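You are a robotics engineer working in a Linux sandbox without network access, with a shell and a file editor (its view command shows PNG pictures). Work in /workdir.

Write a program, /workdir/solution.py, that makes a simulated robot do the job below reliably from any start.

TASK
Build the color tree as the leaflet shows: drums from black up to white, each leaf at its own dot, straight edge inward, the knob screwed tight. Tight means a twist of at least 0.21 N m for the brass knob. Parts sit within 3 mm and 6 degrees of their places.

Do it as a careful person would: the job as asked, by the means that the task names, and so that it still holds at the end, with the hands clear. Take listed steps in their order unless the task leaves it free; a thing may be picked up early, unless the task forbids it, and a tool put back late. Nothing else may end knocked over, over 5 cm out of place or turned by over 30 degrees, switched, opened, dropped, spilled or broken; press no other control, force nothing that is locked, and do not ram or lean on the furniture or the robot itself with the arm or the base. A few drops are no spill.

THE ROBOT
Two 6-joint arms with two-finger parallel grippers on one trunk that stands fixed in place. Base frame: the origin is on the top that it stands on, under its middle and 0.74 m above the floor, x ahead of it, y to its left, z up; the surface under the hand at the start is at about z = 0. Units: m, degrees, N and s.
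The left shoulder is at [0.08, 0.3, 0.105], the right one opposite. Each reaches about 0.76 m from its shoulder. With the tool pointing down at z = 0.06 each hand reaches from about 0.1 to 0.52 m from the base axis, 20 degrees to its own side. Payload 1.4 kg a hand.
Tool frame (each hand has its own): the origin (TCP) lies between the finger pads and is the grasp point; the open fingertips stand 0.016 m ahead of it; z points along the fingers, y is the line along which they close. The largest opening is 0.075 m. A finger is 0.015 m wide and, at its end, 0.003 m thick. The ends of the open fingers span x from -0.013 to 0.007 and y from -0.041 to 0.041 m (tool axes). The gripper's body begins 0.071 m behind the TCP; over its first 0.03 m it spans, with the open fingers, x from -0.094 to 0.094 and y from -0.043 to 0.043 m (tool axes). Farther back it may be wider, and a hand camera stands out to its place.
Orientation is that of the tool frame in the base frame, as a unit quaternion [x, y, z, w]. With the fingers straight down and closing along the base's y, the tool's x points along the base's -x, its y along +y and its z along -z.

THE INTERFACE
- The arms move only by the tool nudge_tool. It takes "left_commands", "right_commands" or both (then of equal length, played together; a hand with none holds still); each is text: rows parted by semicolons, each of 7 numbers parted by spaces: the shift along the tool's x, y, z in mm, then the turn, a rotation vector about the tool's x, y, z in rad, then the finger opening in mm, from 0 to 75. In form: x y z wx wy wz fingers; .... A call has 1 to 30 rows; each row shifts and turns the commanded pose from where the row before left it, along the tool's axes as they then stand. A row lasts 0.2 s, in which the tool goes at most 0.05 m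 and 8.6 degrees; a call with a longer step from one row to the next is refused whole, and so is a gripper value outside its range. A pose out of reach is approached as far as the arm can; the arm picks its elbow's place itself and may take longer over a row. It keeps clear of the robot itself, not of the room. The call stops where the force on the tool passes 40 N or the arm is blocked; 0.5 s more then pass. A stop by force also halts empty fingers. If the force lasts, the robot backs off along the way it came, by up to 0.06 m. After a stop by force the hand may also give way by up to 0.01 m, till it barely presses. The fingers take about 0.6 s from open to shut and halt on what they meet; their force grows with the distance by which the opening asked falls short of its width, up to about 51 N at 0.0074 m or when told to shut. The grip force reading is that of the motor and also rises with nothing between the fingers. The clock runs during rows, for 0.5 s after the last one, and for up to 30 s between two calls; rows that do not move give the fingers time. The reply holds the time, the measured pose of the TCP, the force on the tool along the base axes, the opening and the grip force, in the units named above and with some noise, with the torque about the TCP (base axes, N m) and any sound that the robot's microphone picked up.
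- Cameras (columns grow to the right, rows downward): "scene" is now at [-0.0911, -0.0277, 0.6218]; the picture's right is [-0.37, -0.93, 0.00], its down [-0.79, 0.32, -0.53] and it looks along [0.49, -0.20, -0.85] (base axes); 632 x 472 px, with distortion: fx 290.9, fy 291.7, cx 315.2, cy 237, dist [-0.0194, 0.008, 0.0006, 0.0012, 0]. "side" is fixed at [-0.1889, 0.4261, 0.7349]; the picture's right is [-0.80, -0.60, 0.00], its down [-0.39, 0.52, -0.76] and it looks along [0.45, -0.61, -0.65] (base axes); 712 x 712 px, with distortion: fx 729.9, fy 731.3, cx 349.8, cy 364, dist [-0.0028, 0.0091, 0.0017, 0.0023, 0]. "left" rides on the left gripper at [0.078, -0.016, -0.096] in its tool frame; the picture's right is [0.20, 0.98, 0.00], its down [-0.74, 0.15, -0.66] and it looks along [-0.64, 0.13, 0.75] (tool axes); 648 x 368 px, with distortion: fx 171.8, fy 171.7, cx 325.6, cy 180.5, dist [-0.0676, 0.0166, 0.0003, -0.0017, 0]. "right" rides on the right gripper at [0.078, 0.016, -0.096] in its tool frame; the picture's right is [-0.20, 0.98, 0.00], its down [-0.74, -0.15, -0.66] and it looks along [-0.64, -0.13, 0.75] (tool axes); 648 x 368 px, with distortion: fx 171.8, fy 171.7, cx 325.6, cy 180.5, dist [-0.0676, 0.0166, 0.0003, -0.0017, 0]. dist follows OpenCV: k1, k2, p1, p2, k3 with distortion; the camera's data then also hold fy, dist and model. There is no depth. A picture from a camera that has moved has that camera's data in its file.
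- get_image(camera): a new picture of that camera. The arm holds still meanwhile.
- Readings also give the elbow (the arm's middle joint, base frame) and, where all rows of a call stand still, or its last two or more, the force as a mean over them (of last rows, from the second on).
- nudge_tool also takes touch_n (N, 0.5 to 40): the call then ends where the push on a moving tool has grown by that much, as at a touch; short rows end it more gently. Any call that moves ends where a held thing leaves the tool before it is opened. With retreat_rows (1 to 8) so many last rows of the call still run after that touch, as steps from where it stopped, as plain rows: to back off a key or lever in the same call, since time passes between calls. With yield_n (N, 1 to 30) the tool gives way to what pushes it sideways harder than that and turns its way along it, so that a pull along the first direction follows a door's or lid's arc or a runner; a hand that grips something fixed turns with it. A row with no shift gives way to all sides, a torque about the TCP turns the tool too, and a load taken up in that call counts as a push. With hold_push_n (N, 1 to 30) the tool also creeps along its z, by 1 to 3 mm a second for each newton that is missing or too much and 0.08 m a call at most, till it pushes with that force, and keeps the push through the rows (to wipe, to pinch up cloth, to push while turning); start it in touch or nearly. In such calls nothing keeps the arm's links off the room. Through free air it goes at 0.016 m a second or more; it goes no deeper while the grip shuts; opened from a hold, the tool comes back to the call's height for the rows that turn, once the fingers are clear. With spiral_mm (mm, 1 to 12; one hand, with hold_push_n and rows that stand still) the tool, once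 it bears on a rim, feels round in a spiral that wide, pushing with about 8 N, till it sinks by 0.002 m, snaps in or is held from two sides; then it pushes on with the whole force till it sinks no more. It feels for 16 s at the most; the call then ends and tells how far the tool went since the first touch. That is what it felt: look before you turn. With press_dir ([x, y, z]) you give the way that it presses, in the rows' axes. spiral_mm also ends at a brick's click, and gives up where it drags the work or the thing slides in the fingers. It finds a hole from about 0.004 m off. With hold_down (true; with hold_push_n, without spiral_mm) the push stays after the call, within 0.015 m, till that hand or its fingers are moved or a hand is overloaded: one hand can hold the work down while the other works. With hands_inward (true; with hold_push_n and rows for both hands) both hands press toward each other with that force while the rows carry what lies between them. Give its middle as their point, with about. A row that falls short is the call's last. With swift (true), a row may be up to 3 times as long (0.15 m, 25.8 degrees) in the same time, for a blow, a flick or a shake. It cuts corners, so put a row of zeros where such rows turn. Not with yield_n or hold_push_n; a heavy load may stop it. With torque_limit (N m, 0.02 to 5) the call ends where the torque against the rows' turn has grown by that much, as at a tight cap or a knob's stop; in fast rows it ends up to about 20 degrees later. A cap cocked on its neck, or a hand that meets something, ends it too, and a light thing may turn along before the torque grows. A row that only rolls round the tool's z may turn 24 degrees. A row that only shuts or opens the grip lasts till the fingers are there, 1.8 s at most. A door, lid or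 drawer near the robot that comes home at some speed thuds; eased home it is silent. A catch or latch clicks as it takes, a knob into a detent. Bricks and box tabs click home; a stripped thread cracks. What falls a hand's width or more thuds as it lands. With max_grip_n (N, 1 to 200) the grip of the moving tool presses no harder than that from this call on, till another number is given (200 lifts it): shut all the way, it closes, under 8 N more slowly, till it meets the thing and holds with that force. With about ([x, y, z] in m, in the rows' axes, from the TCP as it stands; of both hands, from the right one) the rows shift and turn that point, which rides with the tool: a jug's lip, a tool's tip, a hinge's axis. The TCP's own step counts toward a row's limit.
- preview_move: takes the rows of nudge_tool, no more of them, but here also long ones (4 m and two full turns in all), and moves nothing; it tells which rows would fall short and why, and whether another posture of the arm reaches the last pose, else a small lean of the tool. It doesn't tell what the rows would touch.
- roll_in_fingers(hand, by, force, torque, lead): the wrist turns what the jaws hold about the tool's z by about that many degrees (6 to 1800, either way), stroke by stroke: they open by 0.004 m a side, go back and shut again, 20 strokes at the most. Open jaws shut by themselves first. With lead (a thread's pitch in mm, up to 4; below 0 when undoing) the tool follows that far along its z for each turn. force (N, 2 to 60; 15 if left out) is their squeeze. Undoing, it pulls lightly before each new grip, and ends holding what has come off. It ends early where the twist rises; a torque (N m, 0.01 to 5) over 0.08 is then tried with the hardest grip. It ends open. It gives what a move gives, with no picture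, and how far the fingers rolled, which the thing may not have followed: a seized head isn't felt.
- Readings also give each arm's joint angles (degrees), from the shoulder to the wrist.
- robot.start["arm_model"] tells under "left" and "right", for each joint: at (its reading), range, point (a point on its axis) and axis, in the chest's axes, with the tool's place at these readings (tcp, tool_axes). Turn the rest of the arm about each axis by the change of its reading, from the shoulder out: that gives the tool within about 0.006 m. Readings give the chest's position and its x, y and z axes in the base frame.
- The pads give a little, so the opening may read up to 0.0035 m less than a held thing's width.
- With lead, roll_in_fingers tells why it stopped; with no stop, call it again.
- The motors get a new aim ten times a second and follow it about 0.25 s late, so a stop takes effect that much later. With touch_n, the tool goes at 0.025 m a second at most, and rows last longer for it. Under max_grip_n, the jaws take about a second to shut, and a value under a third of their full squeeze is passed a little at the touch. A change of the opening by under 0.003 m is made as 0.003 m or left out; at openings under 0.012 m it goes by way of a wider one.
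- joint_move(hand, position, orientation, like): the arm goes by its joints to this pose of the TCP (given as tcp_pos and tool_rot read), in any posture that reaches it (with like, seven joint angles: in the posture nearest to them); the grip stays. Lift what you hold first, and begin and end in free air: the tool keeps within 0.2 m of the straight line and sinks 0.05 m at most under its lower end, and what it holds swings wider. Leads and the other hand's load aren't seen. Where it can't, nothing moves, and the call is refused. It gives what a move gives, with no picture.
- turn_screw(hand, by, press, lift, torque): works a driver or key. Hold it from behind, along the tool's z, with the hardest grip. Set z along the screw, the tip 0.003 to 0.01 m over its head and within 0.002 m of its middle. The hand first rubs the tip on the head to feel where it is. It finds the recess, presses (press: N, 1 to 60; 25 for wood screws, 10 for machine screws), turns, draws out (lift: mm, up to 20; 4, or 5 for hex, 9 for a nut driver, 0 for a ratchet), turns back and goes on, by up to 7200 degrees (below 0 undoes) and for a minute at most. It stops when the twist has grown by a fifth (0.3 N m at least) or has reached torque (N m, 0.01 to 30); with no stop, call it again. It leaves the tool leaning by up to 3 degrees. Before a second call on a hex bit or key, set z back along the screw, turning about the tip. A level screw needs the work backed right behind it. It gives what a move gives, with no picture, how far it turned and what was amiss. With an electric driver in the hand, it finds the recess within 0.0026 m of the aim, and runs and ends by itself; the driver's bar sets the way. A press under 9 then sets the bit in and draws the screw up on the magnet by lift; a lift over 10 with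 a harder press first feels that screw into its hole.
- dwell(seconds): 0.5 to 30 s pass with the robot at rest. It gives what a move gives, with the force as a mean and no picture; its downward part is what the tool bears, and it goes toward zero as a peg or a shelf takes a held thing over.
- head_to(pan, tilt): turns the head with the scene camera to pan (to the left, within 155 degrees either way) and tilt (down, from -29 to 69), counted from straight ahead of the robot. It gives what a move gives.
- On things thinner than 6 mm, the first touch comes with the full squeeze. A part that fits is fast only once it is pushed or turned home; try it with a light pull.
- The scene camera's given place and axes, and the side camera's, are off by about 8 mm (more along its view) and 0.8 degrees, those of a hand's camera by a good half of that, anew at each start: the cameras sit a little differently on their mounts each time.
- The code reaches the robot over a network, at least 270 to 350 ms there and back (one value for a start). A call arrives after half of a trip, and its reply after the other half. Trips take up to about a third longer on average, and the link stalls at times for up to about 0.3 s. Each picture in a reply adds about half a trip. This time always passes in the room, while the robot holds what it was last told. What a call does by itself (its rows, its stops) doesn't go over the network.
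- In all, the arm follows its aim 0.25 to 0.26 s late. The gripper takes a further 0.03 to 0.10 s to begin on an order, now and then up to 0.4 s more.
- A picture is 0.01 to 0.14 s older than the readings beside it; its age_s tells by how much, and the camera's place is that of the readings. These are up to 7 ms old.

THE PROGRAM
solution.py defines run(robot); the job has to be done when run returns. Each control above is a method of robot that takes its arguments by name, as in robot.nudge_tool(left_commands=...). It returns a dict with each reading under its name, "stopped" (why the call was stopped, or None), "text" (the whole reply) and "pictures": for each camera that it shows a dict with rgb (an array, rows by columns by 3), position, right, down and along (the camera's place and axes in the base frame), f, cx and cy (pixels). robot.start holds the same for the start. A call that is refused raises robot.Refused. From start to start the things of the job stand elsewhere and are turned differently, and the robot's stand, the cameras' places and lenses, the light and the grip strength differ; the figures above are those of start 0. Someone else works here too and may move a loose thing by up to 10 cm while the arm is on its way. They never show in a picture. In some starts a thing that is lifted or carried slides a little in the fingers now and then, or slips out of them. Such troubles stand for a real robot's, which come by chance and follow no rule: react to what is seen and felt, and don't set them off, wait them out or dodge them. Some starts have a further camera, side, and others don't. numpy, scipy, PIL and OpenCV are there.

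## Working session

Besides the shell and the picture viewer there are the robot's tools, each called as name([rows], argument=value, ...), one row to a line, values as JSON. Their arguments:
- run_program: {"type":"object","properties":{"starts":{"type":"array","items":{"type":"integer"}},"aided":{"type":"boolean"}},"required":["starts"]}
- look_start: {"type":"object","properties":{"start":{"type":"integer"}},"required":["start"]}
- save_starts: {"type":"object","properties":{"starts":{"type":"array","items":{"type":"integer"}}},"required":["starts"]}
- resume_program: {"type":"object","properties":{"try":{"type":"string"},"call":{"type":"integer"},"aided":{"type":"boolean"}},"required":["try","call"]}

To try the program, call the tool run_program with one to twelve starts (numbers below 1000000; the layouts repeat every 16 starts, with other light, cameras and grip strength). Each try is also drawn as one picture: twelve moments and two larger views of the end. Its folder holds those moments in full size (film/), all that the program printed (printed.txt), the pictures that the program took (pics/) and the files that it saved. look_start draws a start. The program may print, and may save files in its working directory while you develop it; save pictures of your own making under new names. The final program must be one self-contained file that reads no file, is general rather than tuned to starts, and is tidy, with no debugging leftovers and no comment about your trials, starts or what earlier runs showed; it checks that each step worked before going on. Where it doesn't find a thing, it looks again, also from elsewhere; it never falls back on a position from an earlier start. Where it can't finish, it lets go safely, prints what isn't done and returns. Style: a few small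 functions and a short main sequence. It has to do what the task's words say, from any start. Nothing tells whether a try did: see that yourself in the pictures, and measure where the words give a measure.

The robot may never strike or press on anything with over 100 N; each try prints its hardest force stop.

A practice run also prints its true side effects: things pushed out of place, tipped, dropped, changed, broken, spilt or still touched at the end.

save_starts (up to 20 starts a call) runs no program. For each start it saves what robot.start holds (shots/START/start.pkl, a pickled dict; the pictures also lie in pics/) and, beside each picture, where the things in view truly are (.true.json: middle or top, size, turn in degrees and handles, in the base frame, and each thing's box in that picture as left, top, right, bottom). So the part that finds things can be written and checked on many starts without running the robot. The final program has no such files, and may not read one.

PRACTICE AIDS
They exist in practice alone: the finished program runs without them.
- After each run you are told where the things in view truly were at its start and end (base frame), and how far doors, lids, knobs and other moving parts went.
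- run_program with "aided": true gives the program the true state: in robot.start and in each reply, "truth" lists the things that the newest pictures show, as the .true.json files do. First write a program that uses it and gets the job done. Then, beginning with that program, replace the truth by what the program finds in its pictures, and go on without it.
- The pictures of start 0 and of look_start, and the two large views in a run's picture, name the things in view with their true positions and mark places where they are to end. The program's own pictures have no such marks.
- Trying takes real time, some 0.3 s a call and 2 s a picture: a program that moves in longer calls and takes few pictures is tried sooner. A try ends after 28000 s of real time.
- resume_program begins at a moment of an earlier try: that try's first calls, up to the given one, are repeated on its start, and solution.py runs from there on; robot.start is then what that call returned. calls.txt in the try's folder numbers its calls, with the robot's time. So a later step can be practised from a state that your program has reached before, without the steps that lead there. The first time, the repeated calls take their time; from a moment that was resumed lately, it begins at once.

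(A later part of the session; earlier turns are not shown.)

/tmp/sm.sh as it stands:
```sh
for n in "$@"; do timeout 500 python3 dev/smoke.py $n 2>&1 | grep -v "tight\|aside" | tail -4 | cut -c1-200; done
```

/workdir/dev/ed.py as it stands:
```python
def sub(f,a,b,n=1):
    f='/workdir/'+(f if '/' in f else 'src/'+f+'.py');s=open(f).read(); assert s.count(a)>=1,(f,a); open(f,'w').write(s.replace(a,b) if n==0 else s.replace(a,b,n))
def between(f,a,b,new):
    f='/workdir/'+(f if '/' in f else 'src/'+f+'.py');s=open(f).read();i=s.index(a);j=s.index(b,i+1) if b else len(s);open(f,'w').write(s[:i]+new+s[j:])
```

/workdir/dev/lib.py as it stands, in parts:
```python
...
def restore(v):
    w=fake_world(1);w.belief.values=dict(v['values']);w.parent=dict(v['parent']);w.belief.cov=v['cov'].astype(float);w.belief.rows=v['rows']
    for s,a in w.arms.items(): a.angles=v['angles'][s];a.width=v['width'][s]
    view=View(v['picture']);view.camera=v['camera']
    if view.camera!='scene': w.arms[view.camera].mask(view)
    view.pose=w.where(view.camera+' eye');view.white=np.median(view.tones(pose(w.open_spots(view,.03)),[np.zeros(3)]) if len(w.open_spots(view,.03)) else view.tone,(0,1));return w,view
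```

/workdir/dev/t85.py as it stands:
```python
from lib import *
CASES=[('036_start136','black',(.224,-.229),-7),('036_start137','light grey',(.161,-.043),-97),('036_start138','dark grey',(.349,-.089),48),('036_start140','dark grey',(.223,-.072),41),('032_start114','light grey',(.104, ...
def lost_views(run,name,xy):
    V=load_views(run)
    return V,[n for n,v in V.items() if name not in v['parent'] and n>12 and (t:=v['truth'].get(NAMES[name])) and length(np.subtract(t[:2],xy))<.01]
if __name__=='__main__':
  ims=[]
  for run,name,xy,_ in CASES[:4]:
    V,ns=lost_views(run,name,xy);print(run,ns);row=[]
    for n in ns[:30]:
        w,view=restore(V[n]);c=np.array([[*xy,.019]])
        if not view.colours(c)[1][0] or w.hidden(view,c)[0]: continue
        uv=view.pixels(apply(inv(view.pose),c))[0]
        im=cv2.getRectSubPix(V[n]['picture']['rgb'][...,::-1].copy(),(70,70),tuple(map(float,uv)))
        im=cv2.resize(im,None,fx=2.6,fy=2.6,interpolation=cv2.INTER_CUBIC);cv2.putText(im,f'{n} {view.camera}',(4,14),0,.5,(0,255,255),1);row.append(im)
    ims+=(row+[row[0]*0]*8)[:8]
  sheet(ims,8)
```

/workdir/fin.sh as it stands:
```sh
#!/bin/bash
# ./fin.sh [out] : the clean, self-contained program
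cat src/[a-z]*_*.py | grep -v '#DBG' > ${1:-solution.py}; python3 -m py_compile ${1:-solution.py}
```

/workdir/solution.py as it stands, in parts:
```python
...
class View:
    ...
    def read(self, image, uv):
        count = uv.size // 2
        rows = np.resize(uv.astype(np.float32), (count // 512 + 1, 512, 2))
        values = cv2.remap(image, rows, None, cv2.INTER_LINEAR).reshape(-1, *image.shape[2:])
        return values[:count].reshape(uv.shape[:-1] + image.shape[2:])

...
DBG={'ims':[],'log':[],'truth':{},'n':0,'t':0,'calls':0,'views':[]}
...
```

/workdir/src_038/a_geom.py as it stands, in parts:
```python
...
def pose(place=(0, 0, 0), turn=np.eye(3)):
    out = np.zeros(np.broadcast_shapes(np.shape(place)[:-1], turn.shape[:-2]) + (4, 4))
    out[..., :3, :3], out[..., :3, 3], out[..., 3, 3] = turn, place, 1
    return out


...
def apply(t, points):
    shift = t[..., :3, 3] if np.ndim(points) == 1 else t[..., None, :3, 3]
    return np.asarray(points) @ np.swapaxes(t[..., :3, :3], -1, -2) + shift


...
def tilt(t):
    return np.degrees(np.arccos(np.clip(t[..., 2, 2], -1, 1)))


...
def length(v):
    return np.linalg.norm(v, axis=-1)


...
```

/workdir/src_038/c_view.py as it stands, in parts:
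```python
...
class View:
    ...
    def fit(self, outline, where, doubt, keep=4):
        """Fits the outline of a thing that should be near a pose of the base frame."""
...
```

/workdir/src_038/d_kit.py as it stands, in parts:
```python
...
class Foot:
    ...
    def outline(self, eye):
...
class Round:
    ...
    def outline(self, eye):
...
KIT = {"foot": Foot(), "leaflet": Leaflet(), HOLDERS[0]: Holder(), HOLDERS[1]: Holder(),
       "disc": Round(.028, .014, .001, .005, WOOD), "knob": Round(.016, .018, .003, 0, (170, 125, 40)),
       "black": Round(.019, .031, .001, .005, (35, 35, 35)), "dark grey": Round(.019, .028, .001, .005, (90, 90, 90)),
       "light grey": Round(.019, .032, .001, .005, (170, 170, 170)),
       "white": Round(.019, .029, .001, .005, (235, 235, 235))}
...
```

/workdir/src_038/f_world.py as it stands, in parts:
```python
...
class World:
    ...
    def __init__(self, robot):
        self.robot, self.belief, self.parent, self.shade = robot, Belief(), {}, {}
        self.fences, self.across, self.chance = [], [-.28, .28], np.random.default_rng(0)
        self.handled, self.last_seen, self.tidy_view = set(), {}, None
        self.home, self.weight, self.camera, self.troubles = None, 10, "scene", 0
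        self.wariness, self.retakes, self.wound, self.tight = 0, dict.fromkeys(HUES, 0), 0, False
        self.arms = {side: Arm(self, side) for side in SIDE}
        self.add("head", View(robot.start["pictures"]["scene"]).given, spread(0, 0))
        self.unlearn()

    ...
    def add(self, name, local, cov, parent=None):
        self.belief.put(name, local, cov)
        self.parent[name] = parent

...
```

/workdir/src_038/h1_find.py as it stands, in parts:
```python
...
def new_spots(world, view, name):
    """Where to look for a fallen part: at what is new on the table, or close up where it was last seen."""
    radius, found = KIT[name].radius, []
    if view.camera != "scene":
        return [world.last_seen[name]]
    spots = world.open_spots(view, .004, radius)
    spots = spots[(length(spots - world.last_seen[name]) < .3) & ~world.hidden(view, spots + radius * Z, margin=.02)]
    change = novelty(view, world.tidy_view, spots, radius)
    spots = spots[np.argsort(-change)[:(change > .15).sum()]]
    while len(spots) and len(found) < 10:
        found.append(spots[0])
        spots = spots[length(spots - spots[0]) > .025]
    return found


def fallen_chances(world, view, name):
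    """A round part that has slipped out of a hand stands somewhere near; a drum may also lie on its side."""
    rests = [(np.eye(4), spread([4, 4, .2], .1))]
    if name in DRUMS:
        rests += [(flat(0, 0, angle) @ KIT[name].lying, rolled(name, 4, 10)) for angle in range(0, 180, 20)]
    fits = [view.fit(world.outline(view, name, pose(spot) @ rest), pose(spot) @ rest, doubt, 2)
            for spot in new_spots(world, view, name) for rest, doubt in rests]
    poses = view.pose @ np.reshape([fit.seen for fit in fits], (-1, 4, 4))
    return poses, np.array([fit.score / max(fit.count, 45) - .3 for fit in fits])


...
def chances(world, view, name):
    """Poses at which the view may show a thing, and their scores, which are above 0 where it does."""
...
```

```bash
cd /workdir/dev && python3 - <<'E'
from ed import *
sub('h1_find','''    """Where to look for a fallen part: at what is new on the table, or close up where it was last seen."""
    radius, found = KIT[name].radius, []
    if view.camera != "scene":
        return [world.last_seen[name]]
''','''    """Where the scene camera sees something new on the table, near where a part was last seen."""
    radius, found = KIT[name].radius, []
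''')
sub('h1_find','''    fits = [view.fit(world.outline(view, name, pose(spot) @ rest), pose(spot) @ rest, doubt, 2)
            for spot in new_spots(world, view, name) for rest, doubt in rests]
    poses = view.pose @ np.reshape([fit.seen for fit in fits], (-1, 4, 4))
''','''    if view.camera == "scene":
        world.leads = new_spots(world, view, name)
    fits = [view.fit(world.outline(view, name, pose(spot) @ rest), pose(spot) @ rest, doubt, 2)
            for spot in [world.last_seen[name], *world.leads] for rest, doubt in rests]
    poses = view.pose @ np.array([fit.seen for fit in fits])
''')
sub('f_world','self.handled, self.last_seen, self.tidy_view = set(), {}, None','self.handled, self.last_seen, self.tidy_view, self.leads = set(), {}, None, []')
E
cd ..; cat > dev/t90.py <<'E'
from t85 import *
for run,name,xy,seen in [('038_start132','dark grey',(.292,.102),(.256,.133)),('037_start139','light grey',(.446,-.127),(.367,-.151))]:
    V,ns=lost_views(run,name,xy);ref=[n for n,v in V.items() if v['camera']=='scene' and 11<n<20][0];leads=[]
    for n in ns[:20]:
        w,view=restore(V[n]);w.handled.add(name);w.last_seen[name]=np.r_[seen,0];w.leads=leads
        w.tidy_view=before=View(V[ref]['picture']);before.pose=before.given@w.belief.values['scene eye']
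        t=time.process_time();p,s=chances(w,view,name);leads=w.leads;m=apply(p,KIT[name].middle);ok=(length(m[:,:2]-xy)<.02)&(tilt(p)>45)
        print(run,n,view.camera,len(leads),[i for i,l in enumerate(leads) if length(l[:2]-xy)<.02],f'true {s[ok].max(initial=-9):.2f} false {s[~ok].max(initial=-9):.2f}',round(time.process_time()-t))
E
timeout 550 python3 dev/t90.py 2>&1 | head -50
```

```text
038_start132 51 scene 2 [] true -9.00 false -0.17 3
038_start132 52 scene 2 [] true -9.00 false -0.15 3
038_start132 53 scene 8 [0, 3, 7] true -0.08 false -0.08 5
038_start132 54 scene 10 [4] true -0.09 false -0.05 6
038_start132 55 scene 10 [2] true -0.07 false -0.06 5
038_start132 56 left 10 [2] true -0.22 false -0.01 6
038_start132 57 right 10 [2] true 0.09 false -0.05 3
038_start132 58 left 10 [2] true -0.30 false -0.30 1
038_start132 59 right 10 [2] true -0.30 false -0.30 1
038_start132 60 left 10 [2] true -0.07 false -0.01 3
038_start132 61 right 10 [2] true 0.09 false -0.09 2
038_start132 62 left 10 [2] true -0.09 false 0.00 3
038_start132 64 right 10 [2] true -0.04 false 0.04 3
038_start132 66 left 10 [2] true -0.30 false -0.15 2
038_start132 67 scene 10 [1] true -0.09 false -0.08 5
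038_start132 68 scene 5 [0] true -0.05 false -0.04 4
038_start132 69 scene 9 [0, 7] true -0.05 false -0.06 5
038_start132 70 scene 10 [2] true -0.08 false -0.02 5
038_start132 71 left 10 [2] true -0.19 false -0.11 3
038_start132 72 right 10 [2] true 0.06 false 0.01 3
037_start139 48 scene 10 [1] true -0.05 false -0.09 6
037_start139 49 scene 10 [1] true -0.06 false -0.08 6
037_start139 50 scene 10 [1] true -0.02 false -0.06 6
037_start139 51 scene 10 [1, 8] true 0.04 false -0.11 5
037_start139 52 scene 10 [1, 7] true -0.04 false -0.09 5
037_start139 53 right 10 [1, 7] true -0.01 false -0.08 5
037_start139 54 left 10 [1, 7] true -0.30 false -0.25 1
037_start139 55 right 10 [1, 7] true -0.30 false -0.16 1
037_start139 56 left 10 [1, 7] true 0.11 false -0.03 2
037_start139 57 right 10 [1, 7] true -0.30 false -0.13 3
037_start139 58 left 10 [1, 7] true -0.16 false -0.07 3
037_start139 59 right 10 [1, 7] true -0.10 false 0.03 4
037_start139 61 left 10 [1, 7] true -0.03 false -0.10 3
037_start139 62 scene 8 [] true -9.00 false -0.15 5
037_start139 63 scene 10 [1, 9] true -0.01 false -0.09 6
037_start139 64 scene 10 [1, 6] true 0.01 false -0.05 5
037_start139 65 scene 10 [0, 8] true -0.03 false -0.08 6
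```

```bash
cd /workdir && cat > dev/lint.py <<'E'
import ast,builtins,re,collections
s=open('/workdir/solution.py').read();t=ast.parse(s)
print('lines',s.count('\n'),'long',[i+1 for i,l in enumerate(s.split('\n')) if len(l)>120])
print('debug',re.findall(r'\b(note|say|debug\w*|DBG|open)\(',s))
defs=set();loads=collections.Counter()
for n in ast.walk(t):
    if isinstance(n,(ast.FunctionDef,ast.ClassDef)): defs.add(n.name)
    if isinstance(n,ast.Name): (defs.add(n.id) if not isinstance(n.ctx,ast.Load) else loads.update([n.id]))
    if isinstance(n,ast.arg): defs.add(n.arg)
    if isinstance(n,ast.Attribute) and isinstance(n.ctx,ast.Load): loads.update(['.'+n.attr])
    if isinstance(n,ast.alias): defs.add(n.asname or n.name)
    if isinstance(n,ast.ExceptHandler) and n.name: defs.add(n.name)
print('undefined',[k for k in loads if k[0]!='.' and k not in defs and not hasattr(builtins,k)])
print('unused',[d for d in defs if not loads[d] and not loads['.'+d] and d not in('_','run','__init__')])
print('attrs',{n.attr for n in ast.walk(t) if isinstance(n,ast.Attribute) and isinstance(n.ctx,ast.Store) and not loads['.'+n.attr]})
print('blank runs',len(re.findall(r'\n{4,}',s)))
E
./fin.sh && python3 dev/lint.py && bash /tmp/sm.sh 6
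```

```text
lines 2184 long []
debug []
undefined []
unused []
attrs set()
blank runs 0
The colour tree is built.
layout 6 robot time 1760 cpu 54
```

```bash
cd /workdir && cp -r src src_039 && cp solution.py solution_039.py
```

```text
(no output)
```

run_program(starts=[142,143,144,145,146,147,148,149,150,151,152,153])

```text
start 142: the program ran to its end; ended at 1907 s after 778 calls; force stops 0; side effects: none; picture: runs/039_start142/film.png
truly, at the start (base frame, m): color tree foot middle [0.304, 0.154, 0.087], turned 89.0 degrees; black drum middle [0.246, -0.038, 0.016], turned -165.0 degrees; dark grey drum middle [0.167, 0.356, 0.014], turned 23.0 degrees; light grey drum middle [0.192, -0.183, 0.016], turned 11.0 degrees; white drum middle [0.24, 0.376, 0.015], turned -30.0 degrees; green hue leaf middle [0.403, 0.454, 0.075], turned 6.0 degrees; red hue leaf middle [0.408, 0.408, 0.076], turned 6.0 degrees; purple hue leaf middle [0.413, 0.362, 0.076], turned 6.0 degrees; yellow hue leaf middle [0.418, 0.317, 0.075], turned 6.0 degrees; blue hue leaf middle [0.385, -0.048, 0.076], turned -13.0 degrees; pink hue leaf middle [0.375, -0.093, 0.075], turned -13.0 degrees; orange hue leaf middle [0.365, -0.138, 0.075], turned -13.0 degrees; teal hue leaf middle [0.344, -0.18, 0.075], turned -13.0 degrees; top disc middle [-0.004, 0.461, 0.007], turned 28.0 degrees; brass knob middle [0.213, -0.25, 0.009], turned -15.0 degrees; leaf holder middle [0.39, 0.383, 0.012], turned -84.0 degrees
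truly, at the end (base frame, m): color tree foot middle [0.29, 0.156, 0.087], turned -21.0 degrees; black drum middle [0.29, 0.156, 0.041], turned 115.0 degrees; dark grey drum middle [0.29, 0.156, 0.071], turned -34.0 degrees; light grey drum middle [0.29, 0.157, 0.101], turned -29.0 degrees; white drum middle [0.29, 0.157, 0.131], turned 156.0 degrees; green hue leaf middle [0.35, 0.183, 0.078], turned 24.0 degrees; red hue leaf middle [0.266, 0.095, 0.078], turned -111.0 degrees; purple hue leaf middle [0.229, 0.18, 0.078], turned 159.0 degrees; yellow hue leaf middle [0.351, 0.133, 0.078], turned -21.0 degrees; blue hue leaf middle [0.263, 0.216, 0.078], turned 114.0 degrees; pink hue leaf middle [0.23, 0.129, 0.078], turned -156.0 degrees; orange hue leaf middle [0.317, 0.096, 0.078], turned -66.0 degrees; teal hue leaf middle [0.31, 0.208, 0.078], turned 69.0 degrees; top disc middle [0.29, 0.157, 0.153], turned -146.0 degrees; brass knob middle [0.29, 0.156, 0.169], turned 39.0 degrees; leaf holder middle [0.39, 0.383, 0.012], turned -84.0 degrees
The colour tree is built.

start 143: the program ran to its end; ended at 2105 s after 841 calls; force stops 0; side effects: none; picture: runs/039_start143/film.png
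truly, at the start (base frame, m): color tree foot middle [0.249, -0.181, 0.087], turned -3.0 degrees; black drum middle [-0.049, -0.25, 0.016], turned -38.0 degrees; dark grey drum middle [0.113, 0.046, 0.014], turned -34.0 degrees; light grey drum middle [0.057, -0.464, 0.016], turned 16.0 degrees; white drum middle [0.039, -0.141, 0.015], turned 88.0 degrees; green hue leaf middle [0.336, 0.112, 0.075], turned -3.0 degrees; red hue leaf middle [0.333, 0.067, 0.076], turned -3.0 degrees; purple hue leaf middle [0.331, 0.021, 0.076], turned -3.0 degrees; yellow hue leaf middle [0.33, -0.025, 0.075], turned -3.0 degrees; blue hue leaf middle [0.296, -0.36, 0.076], turned -15.0 degrees; pink hue leaf middle [0.283, -0.405, 0.075], turned -15.0 degrees; orange hue leaf middle [0.271, -0.449, 0.075], turned -15.0 degrees; teal hue leaf middle [0.249, -0.491, 0.075], turned -15.0 degrees; top disc middle [0.073, 0.154, 0.007], turned -32.0 degrees; brass knob middle [-0.014, -0.423, 0.009], turned -84.0 degrees; leaf holder middle [0.257, -0.421, 0.012], turned -105.0 degrees
truly, at the end (base frame, m): color tree foot middle [0.259, -0.173, 0.087], turned 159.0 degrees; black drum middle [0.259, -0.172, 0.041], turned -102.0 degrees; dark grey drum middle [0.259, -0.172, 0.071], turned -172.0 degrees; light grey drum middle [0.258, -0.173, 0.101], turned 160.0 degrees; white drum middle [0.259, -0.173, 0.131], turned -146.0 degrees; green hue leaf middle [0.199, -0.2, 0.078], turned -156.0 degrees; red hue leaf middle [0.282, -0.111, 0.078], turned 69.0 degrees; purple hue leaf middle [0.32, -0.196, 0.078], turned -20.0 degrees; yellow hue leaf middle [0.197, -0.149, 0.078], turned 159.0 degrees; blue hue leaf middle [0.286, -0.233, 0.078], turned -66.0 degrees; pink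 hue leaf middle [0.319, -0.145, 0.078], turned 24.0 degrees; orange hue leaf middle [0.232, -0.112, 0.078], turned 114.0 degrees; teal hue leaf middle [0.239, -0.224, 0.078], turned -111.0 degrees; top disc middle [0.259, -0.173, 0.153], turned -79.0 degrees; brass knob middle [0.259, -0.173, 0.169], turned 102.0 degrees; leaf holder middle [0.257, -0.421, 0.012], turned -105.0 degrees
Trouble: the black drum is not where it was
Trouble: the purple leaf missed its slot
Trouble: the right arm cannot get there
The colour tree is built.

start 144: the program ran to its end; ended at 1874 s after 743 calls; force stops 0; side effects: none; picture: runs/039_start144/film.png
truly, at the start (base frame, m): color tree foot middle [0.284, -0.171, 0.087], turned 177.0 degrees; black drum middle [0.264, -0.345, 0.016], turned 128.0 degrees; dark grey drum middle [0.125, 0.059, 0.014], turned 165.0 degrees; light grey drum middle [0.25, -0.424, 0.016], turned 37.0 degrees; white drum middle [0.23, -0.03, 0.015], turned 175.0 degrees; green hue leaf middle [0.425, 0.122, 0.075], turned 24.0 degrees; red hue leaf middle [0.444, 0.08, 0.076], turned 24.0 degrees; purple hue leaf middle [0.463, 0.039, 0.076], turned 24.0 degrees; yellow hue leaf middle [0.482, -0.003, 0.075], turned 24.0 degrees; blue hue leaf middle [0.376, -0.348, 0.076], turned 35.0 degrees; pink hue leaf middle [0.403, -0.386, 0.075], turned 35.0 degrees; orange hue leaf middle [0.43, -0.423, 0.075], turned 35.0 degrees; teal hue leaf middle [0.448, -0.467, 0.075], turned 35.0 degrees; top disc middle [0.238, 0.185, 0.007], turned -54.0 degrees; brass knob middle [0.296, -0.579, 0.009], turned 91.0 degrees; leaf holder middle [0.434, 0.051, 0.012], turned -66.0 degrees
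truly, at the end (base frame, m): color tree foot middle [0.275, -0.178, 0.087], turned -164.0 degrees; black drum middle [0.276, -0.178, 0.041], turned -145.0 degrees; dark grey drum middle [0.275, -0.178, 0.071], turned -125.0 degrees; light grey drum middle [0.275, -0.178, 0.101], turned 124.0 degrees; white drum middle [0.275, -0.179, 0.131], turned 135.0 degrees; green hue leaf middle [0.244, -0.236, 0.078], turned -119.0 degrees; red hue leaf middle [0.257, -0.115, 0.078], turned 106.0 degrees; purple hue leaf middle [0.339, -0.16, 0.078], turned 16.0 degrees; yellow hue leaf middle [0.212, -0.197, 0.078], turned -164.0 degrees; blue hue leaf middle [0.333, -0.21, 0.078], turned -29.0 degrees; pink hue leaf middle [0.308, -0.121, 0.078], turned 61.0 degrees; orange hue leaf middle [0.218, -0.147, 0.078], turned 151.0 degrees; teal hue leaf middle [0.291, -0.232, 0.078], turned -74.0 degrees; top disc middle [0.275, -0.179, 0.153], turned -42.0 degrees; brass knob middle [0.275, -0.178, 0.169], turned -104.0 degrees; leaf holder middle [0.399, -0.417, 0.012], turned -55.0 degrees
The colour tree is built.

start 145: the program ran to its end; ended at 1881 s after 750 calls; force stops 0; side effects: none; picture: runs/039_start145/film.png
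truly, at the start (base frame, m): color tree foot middle [0.361, 0.021, 0.087], turned 168.0 degrees; black drum middle [0.231, -0.156, 0.016], turned 64.0 degrees; dark grey drum middle [0.227, 0.193, 0.014], turned -80.0 degrees; light grey drum middle [0.145, -0.219, 0.016], turned 146.0 degrees; white drum middle [0.188, 0.12, 0.015], turned -34.0 degrees; green hue leaf middle [0.386, 0.323, 0.075], turned 2.0 degrees; red hue leaf middle [0.387, 0.277, 0.076], turned 2.0 degrees; purple hue leaf middle [0.389, 0.231, 0.076], turned 2.0 degrees; yellow hue leaf middle [0.391, 0.185, 0.075], turned 2.0 degrees; blue hue leaf middle [0.472, -0.14, 0.076], turned -1.0 degrees; pink hue leaf middle [0.472, -0.186, 0.075], turned -1.0 degrees; orange hue leaf middle [0.471, -0.232, 0.075], turned -1.0 degrees; teal hue leaf middle [0.46, -0.283, 0.075], turned -1.0 degrees; top disc middle [0.256, 0.312, 0.007], turned 62.0 degrees; brass knob middle [0.313, -0.173, 0.009], turned -155.0 degrees; leaf holder middle [0.367, 0.253, 0.012], turned -88.0 degrees
truly, at the end (base frame, m): color tree foot middle [0.329, 0.014, 0.087], turned -24.0 degrees; black drum middle [0.33, 0.013, 0.041], turned -101.0 degrees; dark grey drum middle [0.33, 0.013, 0.071], turned 82.0 degrees; light grey drum middle [0.329, 0.014, 0.101], turned 49.0 degrees; white drum middle [0.33, 0.014, 0.131], turned 94.0 degrees; green hue leaf middle [0.391, 0.037, 0.078], turned 21.0 degrees; red hue leaf middle [0.268, -0.01, 0.078], turned -159.0 degrees; purple hue leaf middle [0.269, 0.04, 0.078], turned 156.0 degrees; yellow hue leaf middle [0.39, -0.013, 0.078], turned -24.0 degrees; blue hue leaf middle [0.306, 0.075, 0.078], turned 111.0 degrees; pink hue leaf middle [0.302, -0.047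, 0.078], turned -114.0 degrees; orange hue leaf middle [0.353, -0.048, 0.078], turned -69.0 degrees; teal hue leaf middle [0.352, 0.064, 0.078], turned 66.0 degrees; top disc middle [0.329, 0.014, 0.153], turned 102.0 degrees; brass knob middle [0.329, 0.014, 0.169], turned -154.0 degrees; leaf holder middle [0.367, 0.253, 0.012], turned -88.0 degrees
The colour tree is built.

start 146: the program ran to its end; ended at 1431 s after 576 calls; force stops 0; side effects: none; picture: runs/039_start146/film.png
truly, at the start (base frame, m): color tree foot middle [0.401, -0.156, 0.087], turned 179.0 degrees; black drum middle [0.2, -0.158, 0.016], turned -107.0 degrees; dark grey drum middle [0.168, 0.097, 0.014], turned 144.0 degrees; light grey drum middle [0.24, -0.275, 0.016], turned -3.0 degrees; white drum middle [0.2, -0.039, 0.015], turned -178.0 degrees; green hue leaf middle [0.401, 0.142, 0.075], turned 8.0 degrees; red hue leaf middle [0.408, 0.096, 0.076], turned 8.0 degrees; purple hue leaf middle [0.414, 0.051, 0.076], turned 8.0 degrees; yellow hue leaf middle [0.421, 0.005, 0.075], turned 8.0 degrees; blue hue leaf middle [0.378, -0.362, 0.076], turned -2.0 degrees; pink hue leaf middle [0.376, -0.408, 0.075], turned -2.0 degrees; orange hue leaf middle [0.374, -0.454, 0.075], turned -2.0 degrees; teal hue leaf middle [0.361, -0.499, 0.075], turned -2.0 degrees; top disc middle [0.177, 0.209, 0.007], turned 155.0 degrees; brass knob middle [0.219, -0.423, 0.009], turned -82.0 degrees; leaf holder middle [0.39, 0.071, 0.012], turned -82.0 degrees
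truly, at the end (base frame, m): color tree foot middle [0.392, -0.163, 0.087], turned -138.0 degrees; black drum middle [0.392, -0.164, 0.042], turned -48.0 degrees; dark grey drum middle [0.392, -0.164, 0.071], turned 125.0 degrees; light grey drum middle [0.392, -0.164, 0.101], turned -7.0 degrees; white drum middle [0.392, -0.163, 0.132], turned 174.0 degrees; green hue leaf middle [0.388, -0.229, 0.078], turned -93.0 degrees; red hue leaf middle [0.348, -0.114, 0.078], turned 132.0 degrees; purple hue leaf middle [0.441, -0.119, 0.078], turned 42.0 degrees; yellow hue leaf middle [0.342, -0.207, 0.078], turned -138.0 degrees; blue hue leaf middle [0.458, -0.167, 0.078], turned -3.0 degrees; pink hue leaf middle [0.274, 0.0, 0.066], turned 126.0 degrees; orange hue leaf middle [0.374, -0.454, 0.075], turned -2.0 degrees; teal hue leaf middle [0.429, -0.204, 0.078], turned -48.0 degrees; top disc middle [0.177, 0.209, 0.007], turned 155.0 degrees; brass knob middle [0.219, -0.423, 0.009], turned -82.0 degrees; set square middle [0.069, 0.669, 0.187], turned 104.0 degrees
Trouble: the pink leaf missed its slot
Trouble: the pink leaf missed its slot
Trouble: the pink leaf missed its slot
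Trouble: the pink leaf missed its slot
Trouble: the pink leaf missed its slot
Trouble: the pink leaf missed its slot
Trouble: the pink leaf missed its slot
Trouble: the pink leaf missed its slot
Giving up: the pink leaf missed its slot
Not done: the disc is not in its place; the knob is not in its place; the pink leaf is not in its place; the orange leaf is not in its place; the knob is not tight

start 147: the program ran to its end; ended at 2058 s after 846 calls; force stops 0; side effects: none; picture: runs/039_start147/film.png
truly, at the start (base frame, m): color tree foot middle [0.281, -0.037, 0.087], turned -70.0 degrees; black drum middle [0.018, -0.141, 0.016], turned 93.0 degrees; dark grey drum middle [0.017, 0.156, 0.014], turned 24.0 degrees; light grey drum middle [0.096, -0.165, 0.016], turned -121.0 degrees; white drum middle [0.101, 0.003, 0.015], turned 148.0 degrees; green hue leaf middle [0.335, 0.287, 0.075], turned 6.0 degrees; red hue leaf middle [0.339, 0.248, 0.076], turned 6.0 degrees; purple hue leaf middle [0.345, 0.201, 0.076], turned 6.0 degrees; yellow hue leaf middle [0.35, 0.155, 0.075], turned 6.0 degrees; blue hue leaf middle [0.346, -0.257, 0.076], turned 30.0 degrees; pink hue leaf middle [0.369, -0.297, 0.075], turned 30.0 degrees; orange hue leaf middle [0.391, -0.337, 0.075], turned 30.0 degrees; teal hue leaf middle [0.405, -0.382, 0.075], turned 30.0 degrees; top disc middle [0.215, 0.293, 0.007], turned -141.0 degrees; brass knob middle [0.152, -0.342, 0.009], turned -82.0 degrees; leaf holder middle [0.321, 0.222, 0.012], turned -84.0 degrees
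truly, at the end (base frame, m): color tree foot middle [0.27, -0.051, 0.087], turned -180.0 degrees; black drum middle [0.27, -0.051, 0.042], turned 47.0 degrees; dark grey drum middle [0.271, -0.051, 0.071], turned -101.0 degrees; light grey drum middle [0.27, -0.051, 0.101], turned 179.0 degrees; white drum middle [0.27, -0.052, 0.131], turned 124.0 degrees; green hue leaf middle [0.224, -0.098, 0.078], turned -135.0 degrees; red hue leaf middle [0.269, 0.015, 0.078], turned 91.0 degrees; purple hue leaf middle [0.336, -0.05, 0.078], turned 0.0 degrees; yellow hue leaf middle [0.204, -0.052, 0.078], turned -180.0 degrees; blue hue leaf middle [0.317, -0.097, 0.078], turned -44.0 degrees; pink hue leaf middle [0.316, -0.004, 0.078], turned 45.0 degrees; orange hue leaf middle [0.223, -0.005, 0.078], turned 135.0 degrees; teal hue leaf middle [0.271, -0.107, 0.078], turned -89.0 degrees; top disc middle [0.27, -0.052, 0.153], turned 104.0 degrees; brass knob middle [0.27, -0.051, 0.169], turned 162.0 degrees; leaf holder middle [0.321, 0.222, 0.012], turned -84.0 degrees
Trouble: the black drum is not where it was
Trouble: the disc slipped out of the fingers
Trouble: the right arm cannot get there
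The colour tree is built.

start 148: the program ran to its end; ended at 1783 s after 733 calls; force stops 0; side effects: none; picture: runs/039_start148/film.png
truly, at the start (base frame, m): color tree foot middle [0.375, -0.037, 0.087], turned -177.0 degrees; black drum middle [0.198, -0.189, 0.016], turned -34.0 degrees; dark grey drum middle [0.266, 0.145, 0.014], turned -94.0 degrees; light grey drum middle [0.265, -0.23, 0.016], turned 171.0 degrees; white drum middle [0.189, 0.09, 0.015], turned 33.0 degrees; green hue leaf middle [0.48, 0.256, 0.075], turned -12.0 degrees; red hue leaf middle [0.471, 0.211, 0.076], turned -12.0 degrees; purple hue leaf middle [0.461, 0.166, 0.076], turned -12.0 degrees; yellow hue leaf middle [0.452, 0.121, 0.075], turned -12.0 degrees; blue hue leaf middle [0.457, -0.226, 0.076], turned -23.0 degrees; pink hue leaf middle [0.44, -0.269, 0.075], turned -23.0 degrees; orange hue leaf middle [0.422, -0.311, 0.075], turned -23.0 degrees; teal hue leaf middle [0.394, -0.349, 0.075], turned -23.0 degrees; top disc middle [0.255, 0.34, 0.007], turned -93.0 degrees; brass knob middle [0.203, -0.331, 0.009], turned -13.0 degrees; leaf holder middle [0.445, 0.192, 0.012], turned -102.0 degrees
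truly, at the end (base frame, m): color tree foot middle [0.365, -0.036, 0.087], turned -133.0 degrees; black drum middle [0.364, -0.036, 0.041], turned 43.0 degrees; dark grey drum middle [0.365, -0.036, 0.071], turned -81.0 degrees; light grey drum middle [0.365, -0.036, 0.101], turned -124.0 degrees; white drum middle [0.365, -0.036, 0.131], turned 45.0 degrees; green hue leaf middle [0.367, -0.102, 0.078], turned -88.0 degrees; red hue leaf middle [0.316, 0.009, 0.078], turned 137.0 degrees; purple hue leaf middle [0.409, 0.012, 0.078], turned 47.0 degrees; yellow hue leaf middle [0.32, -0.085, 0.078], turned -133.0 degrees; blue hue leaf middle [0.43, -0.033, 0.078], turned 2.0 degrees; pink hue leaf middle [0.362, 0.03, 0.078], turned 92.0 degrees; orange hue leaf middle [0.299, -0.039, 0.078], turned -178.0 degrees; teal hue leaf middle [0.405, -0.074, 0.078], turned -43.0 degrees; top disc middle [0.364, -0.036, 0.153], turned -70.0 degrees; brass knob middle [0.365, -0.036, 0.169], turned 111.0 degrees; leaf holder middle [0.411, -0.281, 0.012], turned -113.0 degrees
Trouble: the left hand is held up
The colour tree is built.

start 149: the program ran to its end; ended at 1913 s after 770 calls; force stops 0; side effects: none; picture: runs/039_start149/film.png
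truly, at the start (base frame, m): color tree foot middle [0.412, -0.213, 0.087], turned 6.0 degrees; black drum middle [0.252, -0.422, 0.016], turned 137.0 degrees; dark grey drum middle [0.101, -0.044, 0.014], turned 120.0 degrees; light grey drum middle [0.185, -0.45, 0.016], turned 172.0 degrees; white drum middle [0.227, -0.179, 0.015], turned 14.0 degrees; green hue leaf middle [0.448, 0.109, 0.075], turned -11.0 degrees; red hue leaf middle [0.438, 0.064, 0.076], turned -11.0 degrees; purple hue leaf middle [0.43, 0.018, 0.076], turned -11.0 degrees; yellow hue leaf middle [0.421, -0.027, 0.075], turned -11.0 degrees; blue hue leaf middle [0.399, -0.387, 0.076], turned -7.0 degrees; pink hue leaf middle [0.394, -0.433, 0.075], turned -7.0 degrees; orange hue leaf middle [0.389, -0.479, 0.075], turned -7.0 degrees; teal hue leaf middle [0.373, -0.523, 0.075], turned -7.0 degrees; top disc middle [0.122, -0.181, 0.007], turned -138.0 degrees; brass knob middle [0.116, -0.474, 0.009], turned -137.0 degrees; leaf holder middle [0.413, 0.045, 0.012], turned -101.0 degrees
truly, at the end (base frame, m): color tree foot middle [0.406, -0.212, 0.087], turned -142.0 degrees; black drum middle [0.406, -0.212, 0.041], turned 104.0 degrees; dark grey drum middle [0.406, -0.212, 0.071], turned -165.0 degrees; light grey drum middle [0.406, -0.212, 0.101], turned 178.0 degrees; white drum middle [0.406, -0.212, 0.131], turned 162.0 degrees; green hue leaf middle [0.398, -0.277, 0.078], turned -97.0 degrees; red hue leaf middle [0.365, -0.16, 0.078], turned 128.0 degrees; purple hue leaf middle [0.458, -0.171, 0.078], turned 38.0 degrees; yellow hue leaf middle [0.354, -0.253, 0.078], turned -142.0 degrees; blue hue leaf middle [0.471, -0.22, 0.078], turned -7.0 degrees; pink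 hue leaf middle [0.414, -0.146, 0.078], turned 83.0 degrees; orange hue leaf middle [0.34, -0.204, 0.078], turned 173.0 degrees; teal hue leaf middle [0.44, -0.255, 0.078], turned -52.0 degrees; top disc middle [0.406, -0.212, 0.153], turned 150.0 degrees; brass knob middle [0.406, -0.212, 0.169], turned -9.0 degrees; set square middle [0.069, 0.619, 0.187], turned 104.0 degrees
Trouble: the pink leaf missed its slot
The colour tree is built.

start 150: the program ran to its end; ended at 1898 s after 787 calls; force stops 0; side effects: none; picture: runs/039_start150/film.png
truly, at the start (base frame, m): color tree foot middle [0.414, -0.006, 0.087], turned 179.0 degrees; black drum middle [0.168, -0.127, 0.016], turned 113.0 degrees; dark grey drum middle [0.254, 0.148, 0.014], turned -54.0 degrees; light grey drum middle [0.194, -0.25, 0.016], turned -49.0 degrees; white drum middle [0.173, 0.108, 0.015], turned -77.0 degrees; green hue leaf middle [0.453, 0.345, 0.075], turned -15.0 degrees; red hue leaf middle [0.441, 0.301, 0.076], turned -15.0 degrees; purple hue leaf middle [0.429, 0.256, 0.076], turned -15.0 degrees; yellow hue leaf middle [0.418, 0.212, 0.075], turned -15.0 degrees; blue hue leaf middle [0.311, -0.211, 0.076], turned 8.0 degrees; pink hue leaf middle [0.318, -0.256, 0.075], turned 8.0 degrees; orange hue leaf middle [0.324, -0.297, 0.075], turned 8.0 degrees; teal hue leaf middle [0.32, -0.348, 0.075], turned 8.0 degrees; top disc middle [0.294, 0.379, 0.007], turned 65.0 degrees; brass knob middle [0.141, -0.324, 0.009], turned 60.0 degrees; leaf holder middle [0.3, -0.282, 0.012], turned -82.0 degrees
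truly, at the end (base frame, m): color tree foot middle [0.402, -0.021, 0.087], turned -103.0 degrees; black drum middle [0.402, -0.021, 0.041], turned -138.0 degrees; dark grey drum middle [0.402, -0.02, 0.071], turned -43.0 degrees; light grey drum middle [0.402, -0.021, 0.101], turned 76.0 degrees; white drum middle [0.402, -0.021, 0.131], turned -32.0 degrees; green hue leaf middle [0.436, -0.077, 0.078], turned -58.0 degrees; red hue leaf middle [0.337, -0.006, 0.078], turned 167.0 degrees; purple hue leaf middle [0.417, 0.043, 0.078], turned 77.0 degrees; yellow hue leaf middle [0.386, -0.085, 0.078], turned -103.0 degrees; blue hue leaf middle [0.458, 0.014, 0.078], turned 32.0 degrees; pink hue leaf middle [0.367, 0.035, 0.078], turned 122.0 degrees; orange hue leaf middle [0.346, -0.055, 0.078], turned -148.0 degrees; teal hue leaf middle [0.456, -0.034, 0.078], turned -13.0 degrees; top disc middle [0.402, -0.021, 0.153], turned 136.0 degrees; brass knob middle [0.402, -0.021, 0.169], turned -44.0 degrees; leaf holder middle [0.3, -0.282, 0.012], turned -82.0 degrees
Trouble: the dark grey drum is not where it was
Trouble: the dark grey drum is not where it was
The colour tree is built.

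start 151: the program ran to its end; ended at 1899 s after 752 calls; force stops 0; side effects: none; picture: runs/039_start151/film.png
truly, at the start (base frame, m): color tree foot middle [0.294, -0.16, 0.087], turned -176.0 degrees; black drum middle [0.294, -0.411, 0.016], turned 91.0 degrees; dark grey drum middle [0.255, 0.068, 0.014], turned 175.0 degrees; light grey drum middle [0.282, -0.307, 0.016], turned -97.0 degrees; white drum middle [0.184, -0.009, 0.015], turned 32.0 degrees; green hue leaf middle [0.415, 0.155, 0.075], turned 16.0 degrees; red hue leaf middle [0.427, 0.111, 0.076], turned 16.0 degrees; purple hue leaf middle [0.44, 0.067, 0.076], turned 16.0 degrees; yellow hue leaf middle [0.453, 0.023, 0.075], turned 16.0 degrees; blue hue leaf middle [0.423, -0.348, 0.076], turned 14.0 degrees; pink hue leaf middle [0.434, -0.392, 0.075], turned 14.0 degrees; orange hue leaf middle [0.445, -0.437, 0.075], turned 14.0 degrees; teal hue leaf middle [0.446, -0.484, 0.075], turned 14.0 degrees; top disc middle [0.223, 0.202, 0.007], turned -86.0 degrees; brass knob middle [0.14, -0.479, 0.009], turned -39.0 degrees; leaf holder middle [0.413, 0.083, 0.012], turned -74.0 degrees
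truly, at the end (base frame, m): color tree foot middle [0.282, -0.166, 0.087], turned -161.0 degrees; black drum middle [0.282, -0.166, 0.041], turned 170.0 degrees; dark grey drum middle [0.282, -0.166, 0.071], turned 157.0 degrees; light grey drum middle [0.282, -0.166, 0.101], turned -128.0 degrees; white drum middle [0.282, -0.166, 0.131], turned 10.0 degrees; green hue leaf middle [0.253, -0.225, 0.078], turned -116.0 degrees; red hue leaf middle [0.261, -0.103, 0.078], turned 109.0 degrees; purple hue leaf middle [0.344, -0.144, 0.078], turned 19.0 degrees; yellow hue leaf middle [0.22, -0.187, 0.078], turned -161.0 degrees; blue hue leaf middle [0.341, -0.194, 0.078], turned -26.0 degrees; pink hue leaf middle [0.311, -0.106, 0.078], turned 64.0 degrees; orange hue leaf middle [0.223, -0.136, 0.078], turned 154.0 degrees; teal hue leaf middle [0.3, -0.218, 0.078], turned -71.0 degrees; top disc middle [0.282, -0.166, 0.153], turned -88.0 degrees; brass knob middle [0.282, -0.166, 0.169], turned 132.0 degrees; leaf holder middle [0.419, -0.42, 0.012], turned -76.0 degrees
The colour tree is built.

start 152: the program ran to its end; ended at 1945 s after 784 calls; force stops 0; side effects: none; picture: runs/039_start152/film.png
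truly, at the start (base frame, m): color tree foot middle [0.253, -0.093, 0.087], turned 5.0 degrees; black drum middle [0.226, -0.294, 0.016], turned -97.0 degrees; dark grey drum middle [0.134, 0.123, 0.014], turned -153.0 degrees; light grey drum middle [0.197, -0.416, 0.016], turned 57.0 degrees; white drum middle [0.175, 0.056, 0.015], turned -156.0 degrees; green hue leaf middle [0.496, 0.23, 0.075], turned -19.0 degrees; red hue leaf middle [0.481, 0.186, 0.076], turned -19.0 degrees; purple hue leaf middle [0.466, 0.143, 0.076], turned -19.0 degrees; yellow hue leaf middle [0.452, 0.099, 0.075], turned -19.0 degrees; blue hue leaf middle [0.447, -0.296, 0.076], turned -18.0 degrees; pink hue leaf middle [0.433, -0.34, 0.075], turned -18.0 degrees; orange hue leaf middle [0.419, -0.384, 0.075], turned -18.0 degrees; teal hue leaf middle [0.395, -0.424, 0.075], turned -18.0 degrees; top disc middle [0.188, 0.318, 0.007], turned -63.0 degrees; brass knob middle [0.229, -0.48, 0.009], turned 23.0 degrees; leaf holder middle [0.454, 0.171, 0.012], turned -109.0 degrees
truly, at the end (base frame, m): color tree foot middle [0.238, -0.096, 0.087], turned -158.0 degrees; black drum middle [0.238, -0.096, 0.041], turned -147.0 degrees; dark grey drum middle [0.239, -0.096, 0.071], turned -14.0 degrees; light grey drum middle [0.238, -0.096, 0.101], turned 47.0 degrees; white drum middle [0.238, -0.096, 0.131], turned 15.0 degrees; green hue leaf middle [0.212, -0.157, 0.078], turned -113.0 degrees; red hue leaf middle [0.214, -0.035, 0.078], turned 112.0 degrees; purple hue leaf middle [0.299, -0.072, 0.078], turned 21.0 degrees; yellow hue leaf middle [0.177, -0.12, 0.078], turned -158.0 degrees; blue hue leaf middle [0.299, -0.122, 0.078], turned -23.0 degrees; pink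 hue leaf middle [0.264, -0.035, 0.078], turned 67.0 degrees; orange hue leaf middle [0.178, -0.07, 0.078], turned 157.0 degrees; teal hue leaf middle [0.259, -0.147, 0.078], turned -68.0 degrees; top disc middle [0.238, -0.096, 0.153], turned -140.0 degrees; brass knob middle [0.238, -0.096, 0.169], turned -155.0 degrees; set square middle [0.069, 0.719, 0.187], turned 104.0 degrees
The colour tree is built.

start 153: the program ran to its end; ended at 1899 s after 748 calls; force stops 0; side effects: none; picture: runs/039_start153/film.png
truly, at the start (base frame, m): color tree foot middle [0.361, -0.081, 0.087], turned -97.0 degrees; black drum middle [0.247, -0.236, 0.016], turned 155.0 degrees; dark grey drum middle [0.251, 0.134, 0.014], turned -21.0 degrees; light grey drum middle [0.165, -0.258, 0.016], turned 30.0 degrees; white drum middle [0.154, -0.007, 0.015], turned 98.0 degrees; green hue leaf middle [0.378, 0.256, 0.075], turned 2.0 degrees; red hue leaf middle [0.379, 0.21, 0.076], turned 2.0 degrees; purple hue leaf middle [0.38, 0.165, 0.076], turned 2.0 degrees; yellow hue leaf middle [0.382, 0.119, 0.075], turned 2.0 degrees; blue hue leaf middle [0.326, -0.318, 0.076], turned 19.0 degrees; pink hue leaf middle [0.341, -0.361, 0.075], turned 19.0 degrees; orange hue leaf middle [0.356, -0.404, 0.075], turned 19.0 degrees; teal hue leaf middle [0.361, -0.451, 0.075], turned 19.0 degrees; top disc middle [0.169, 0.158, 0.007], turned -101.0 degrees; brass knob middle [0.189, -0.458, 0.009], turned -159.0 degrees; leaf holder middle [0.359, 0.187, 0.012], turned -88.0 degrees
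truly, at the end (base frame, m): color tree foot middle [0.35, -0.095, 0.087], turned -136.0 degrees; black drum middle [0.35, -0.095, 0.041], turned 145.0 degrees; dark grey drum middle [0.351, -0.095, 0.071], turned -111.0 degrees; light grey drum middle [0.351, -0.096, 0.101], turned 76.0 degrees; white drum middle [0.351, -0.095, 0.131], turned 21.0 degrees; green hue leaf middle [0.349, -0.161, 0.078], turned -91.0 degrees; red hue leaf middle [0.305, -0.048, 0.078], turned 134.0 degrees; purple hue leaf middle [0.398, -0.05, 0.078], turned 44.0 degrees; yellow hue leaf middle [0.302, -0.141, 0.078], turned -136.0 degrees; blue hue leaf middle [0.416, -0.097, 0.078], turned -2.0 degrees; pink hue leaf middle [0.352, -0.029, 0.078], turned 88.0 degrees; orange hue leaf middle [0.284, -0.094, 0.078], turned 179.0 degrees; teal hue leaf middle [0.388, -0.136, 0.078], turned -46.0 degrees; top disc middle [0.351, -0.095, 0.153], turned 177.0 degrees; brass knob middle [0.35, -0.095, 0.169], turned 12.0 degrees; leaf holder middle [0.328, -0.39, 0.012], turned -71.0 degrees
The colour tree is built.
```

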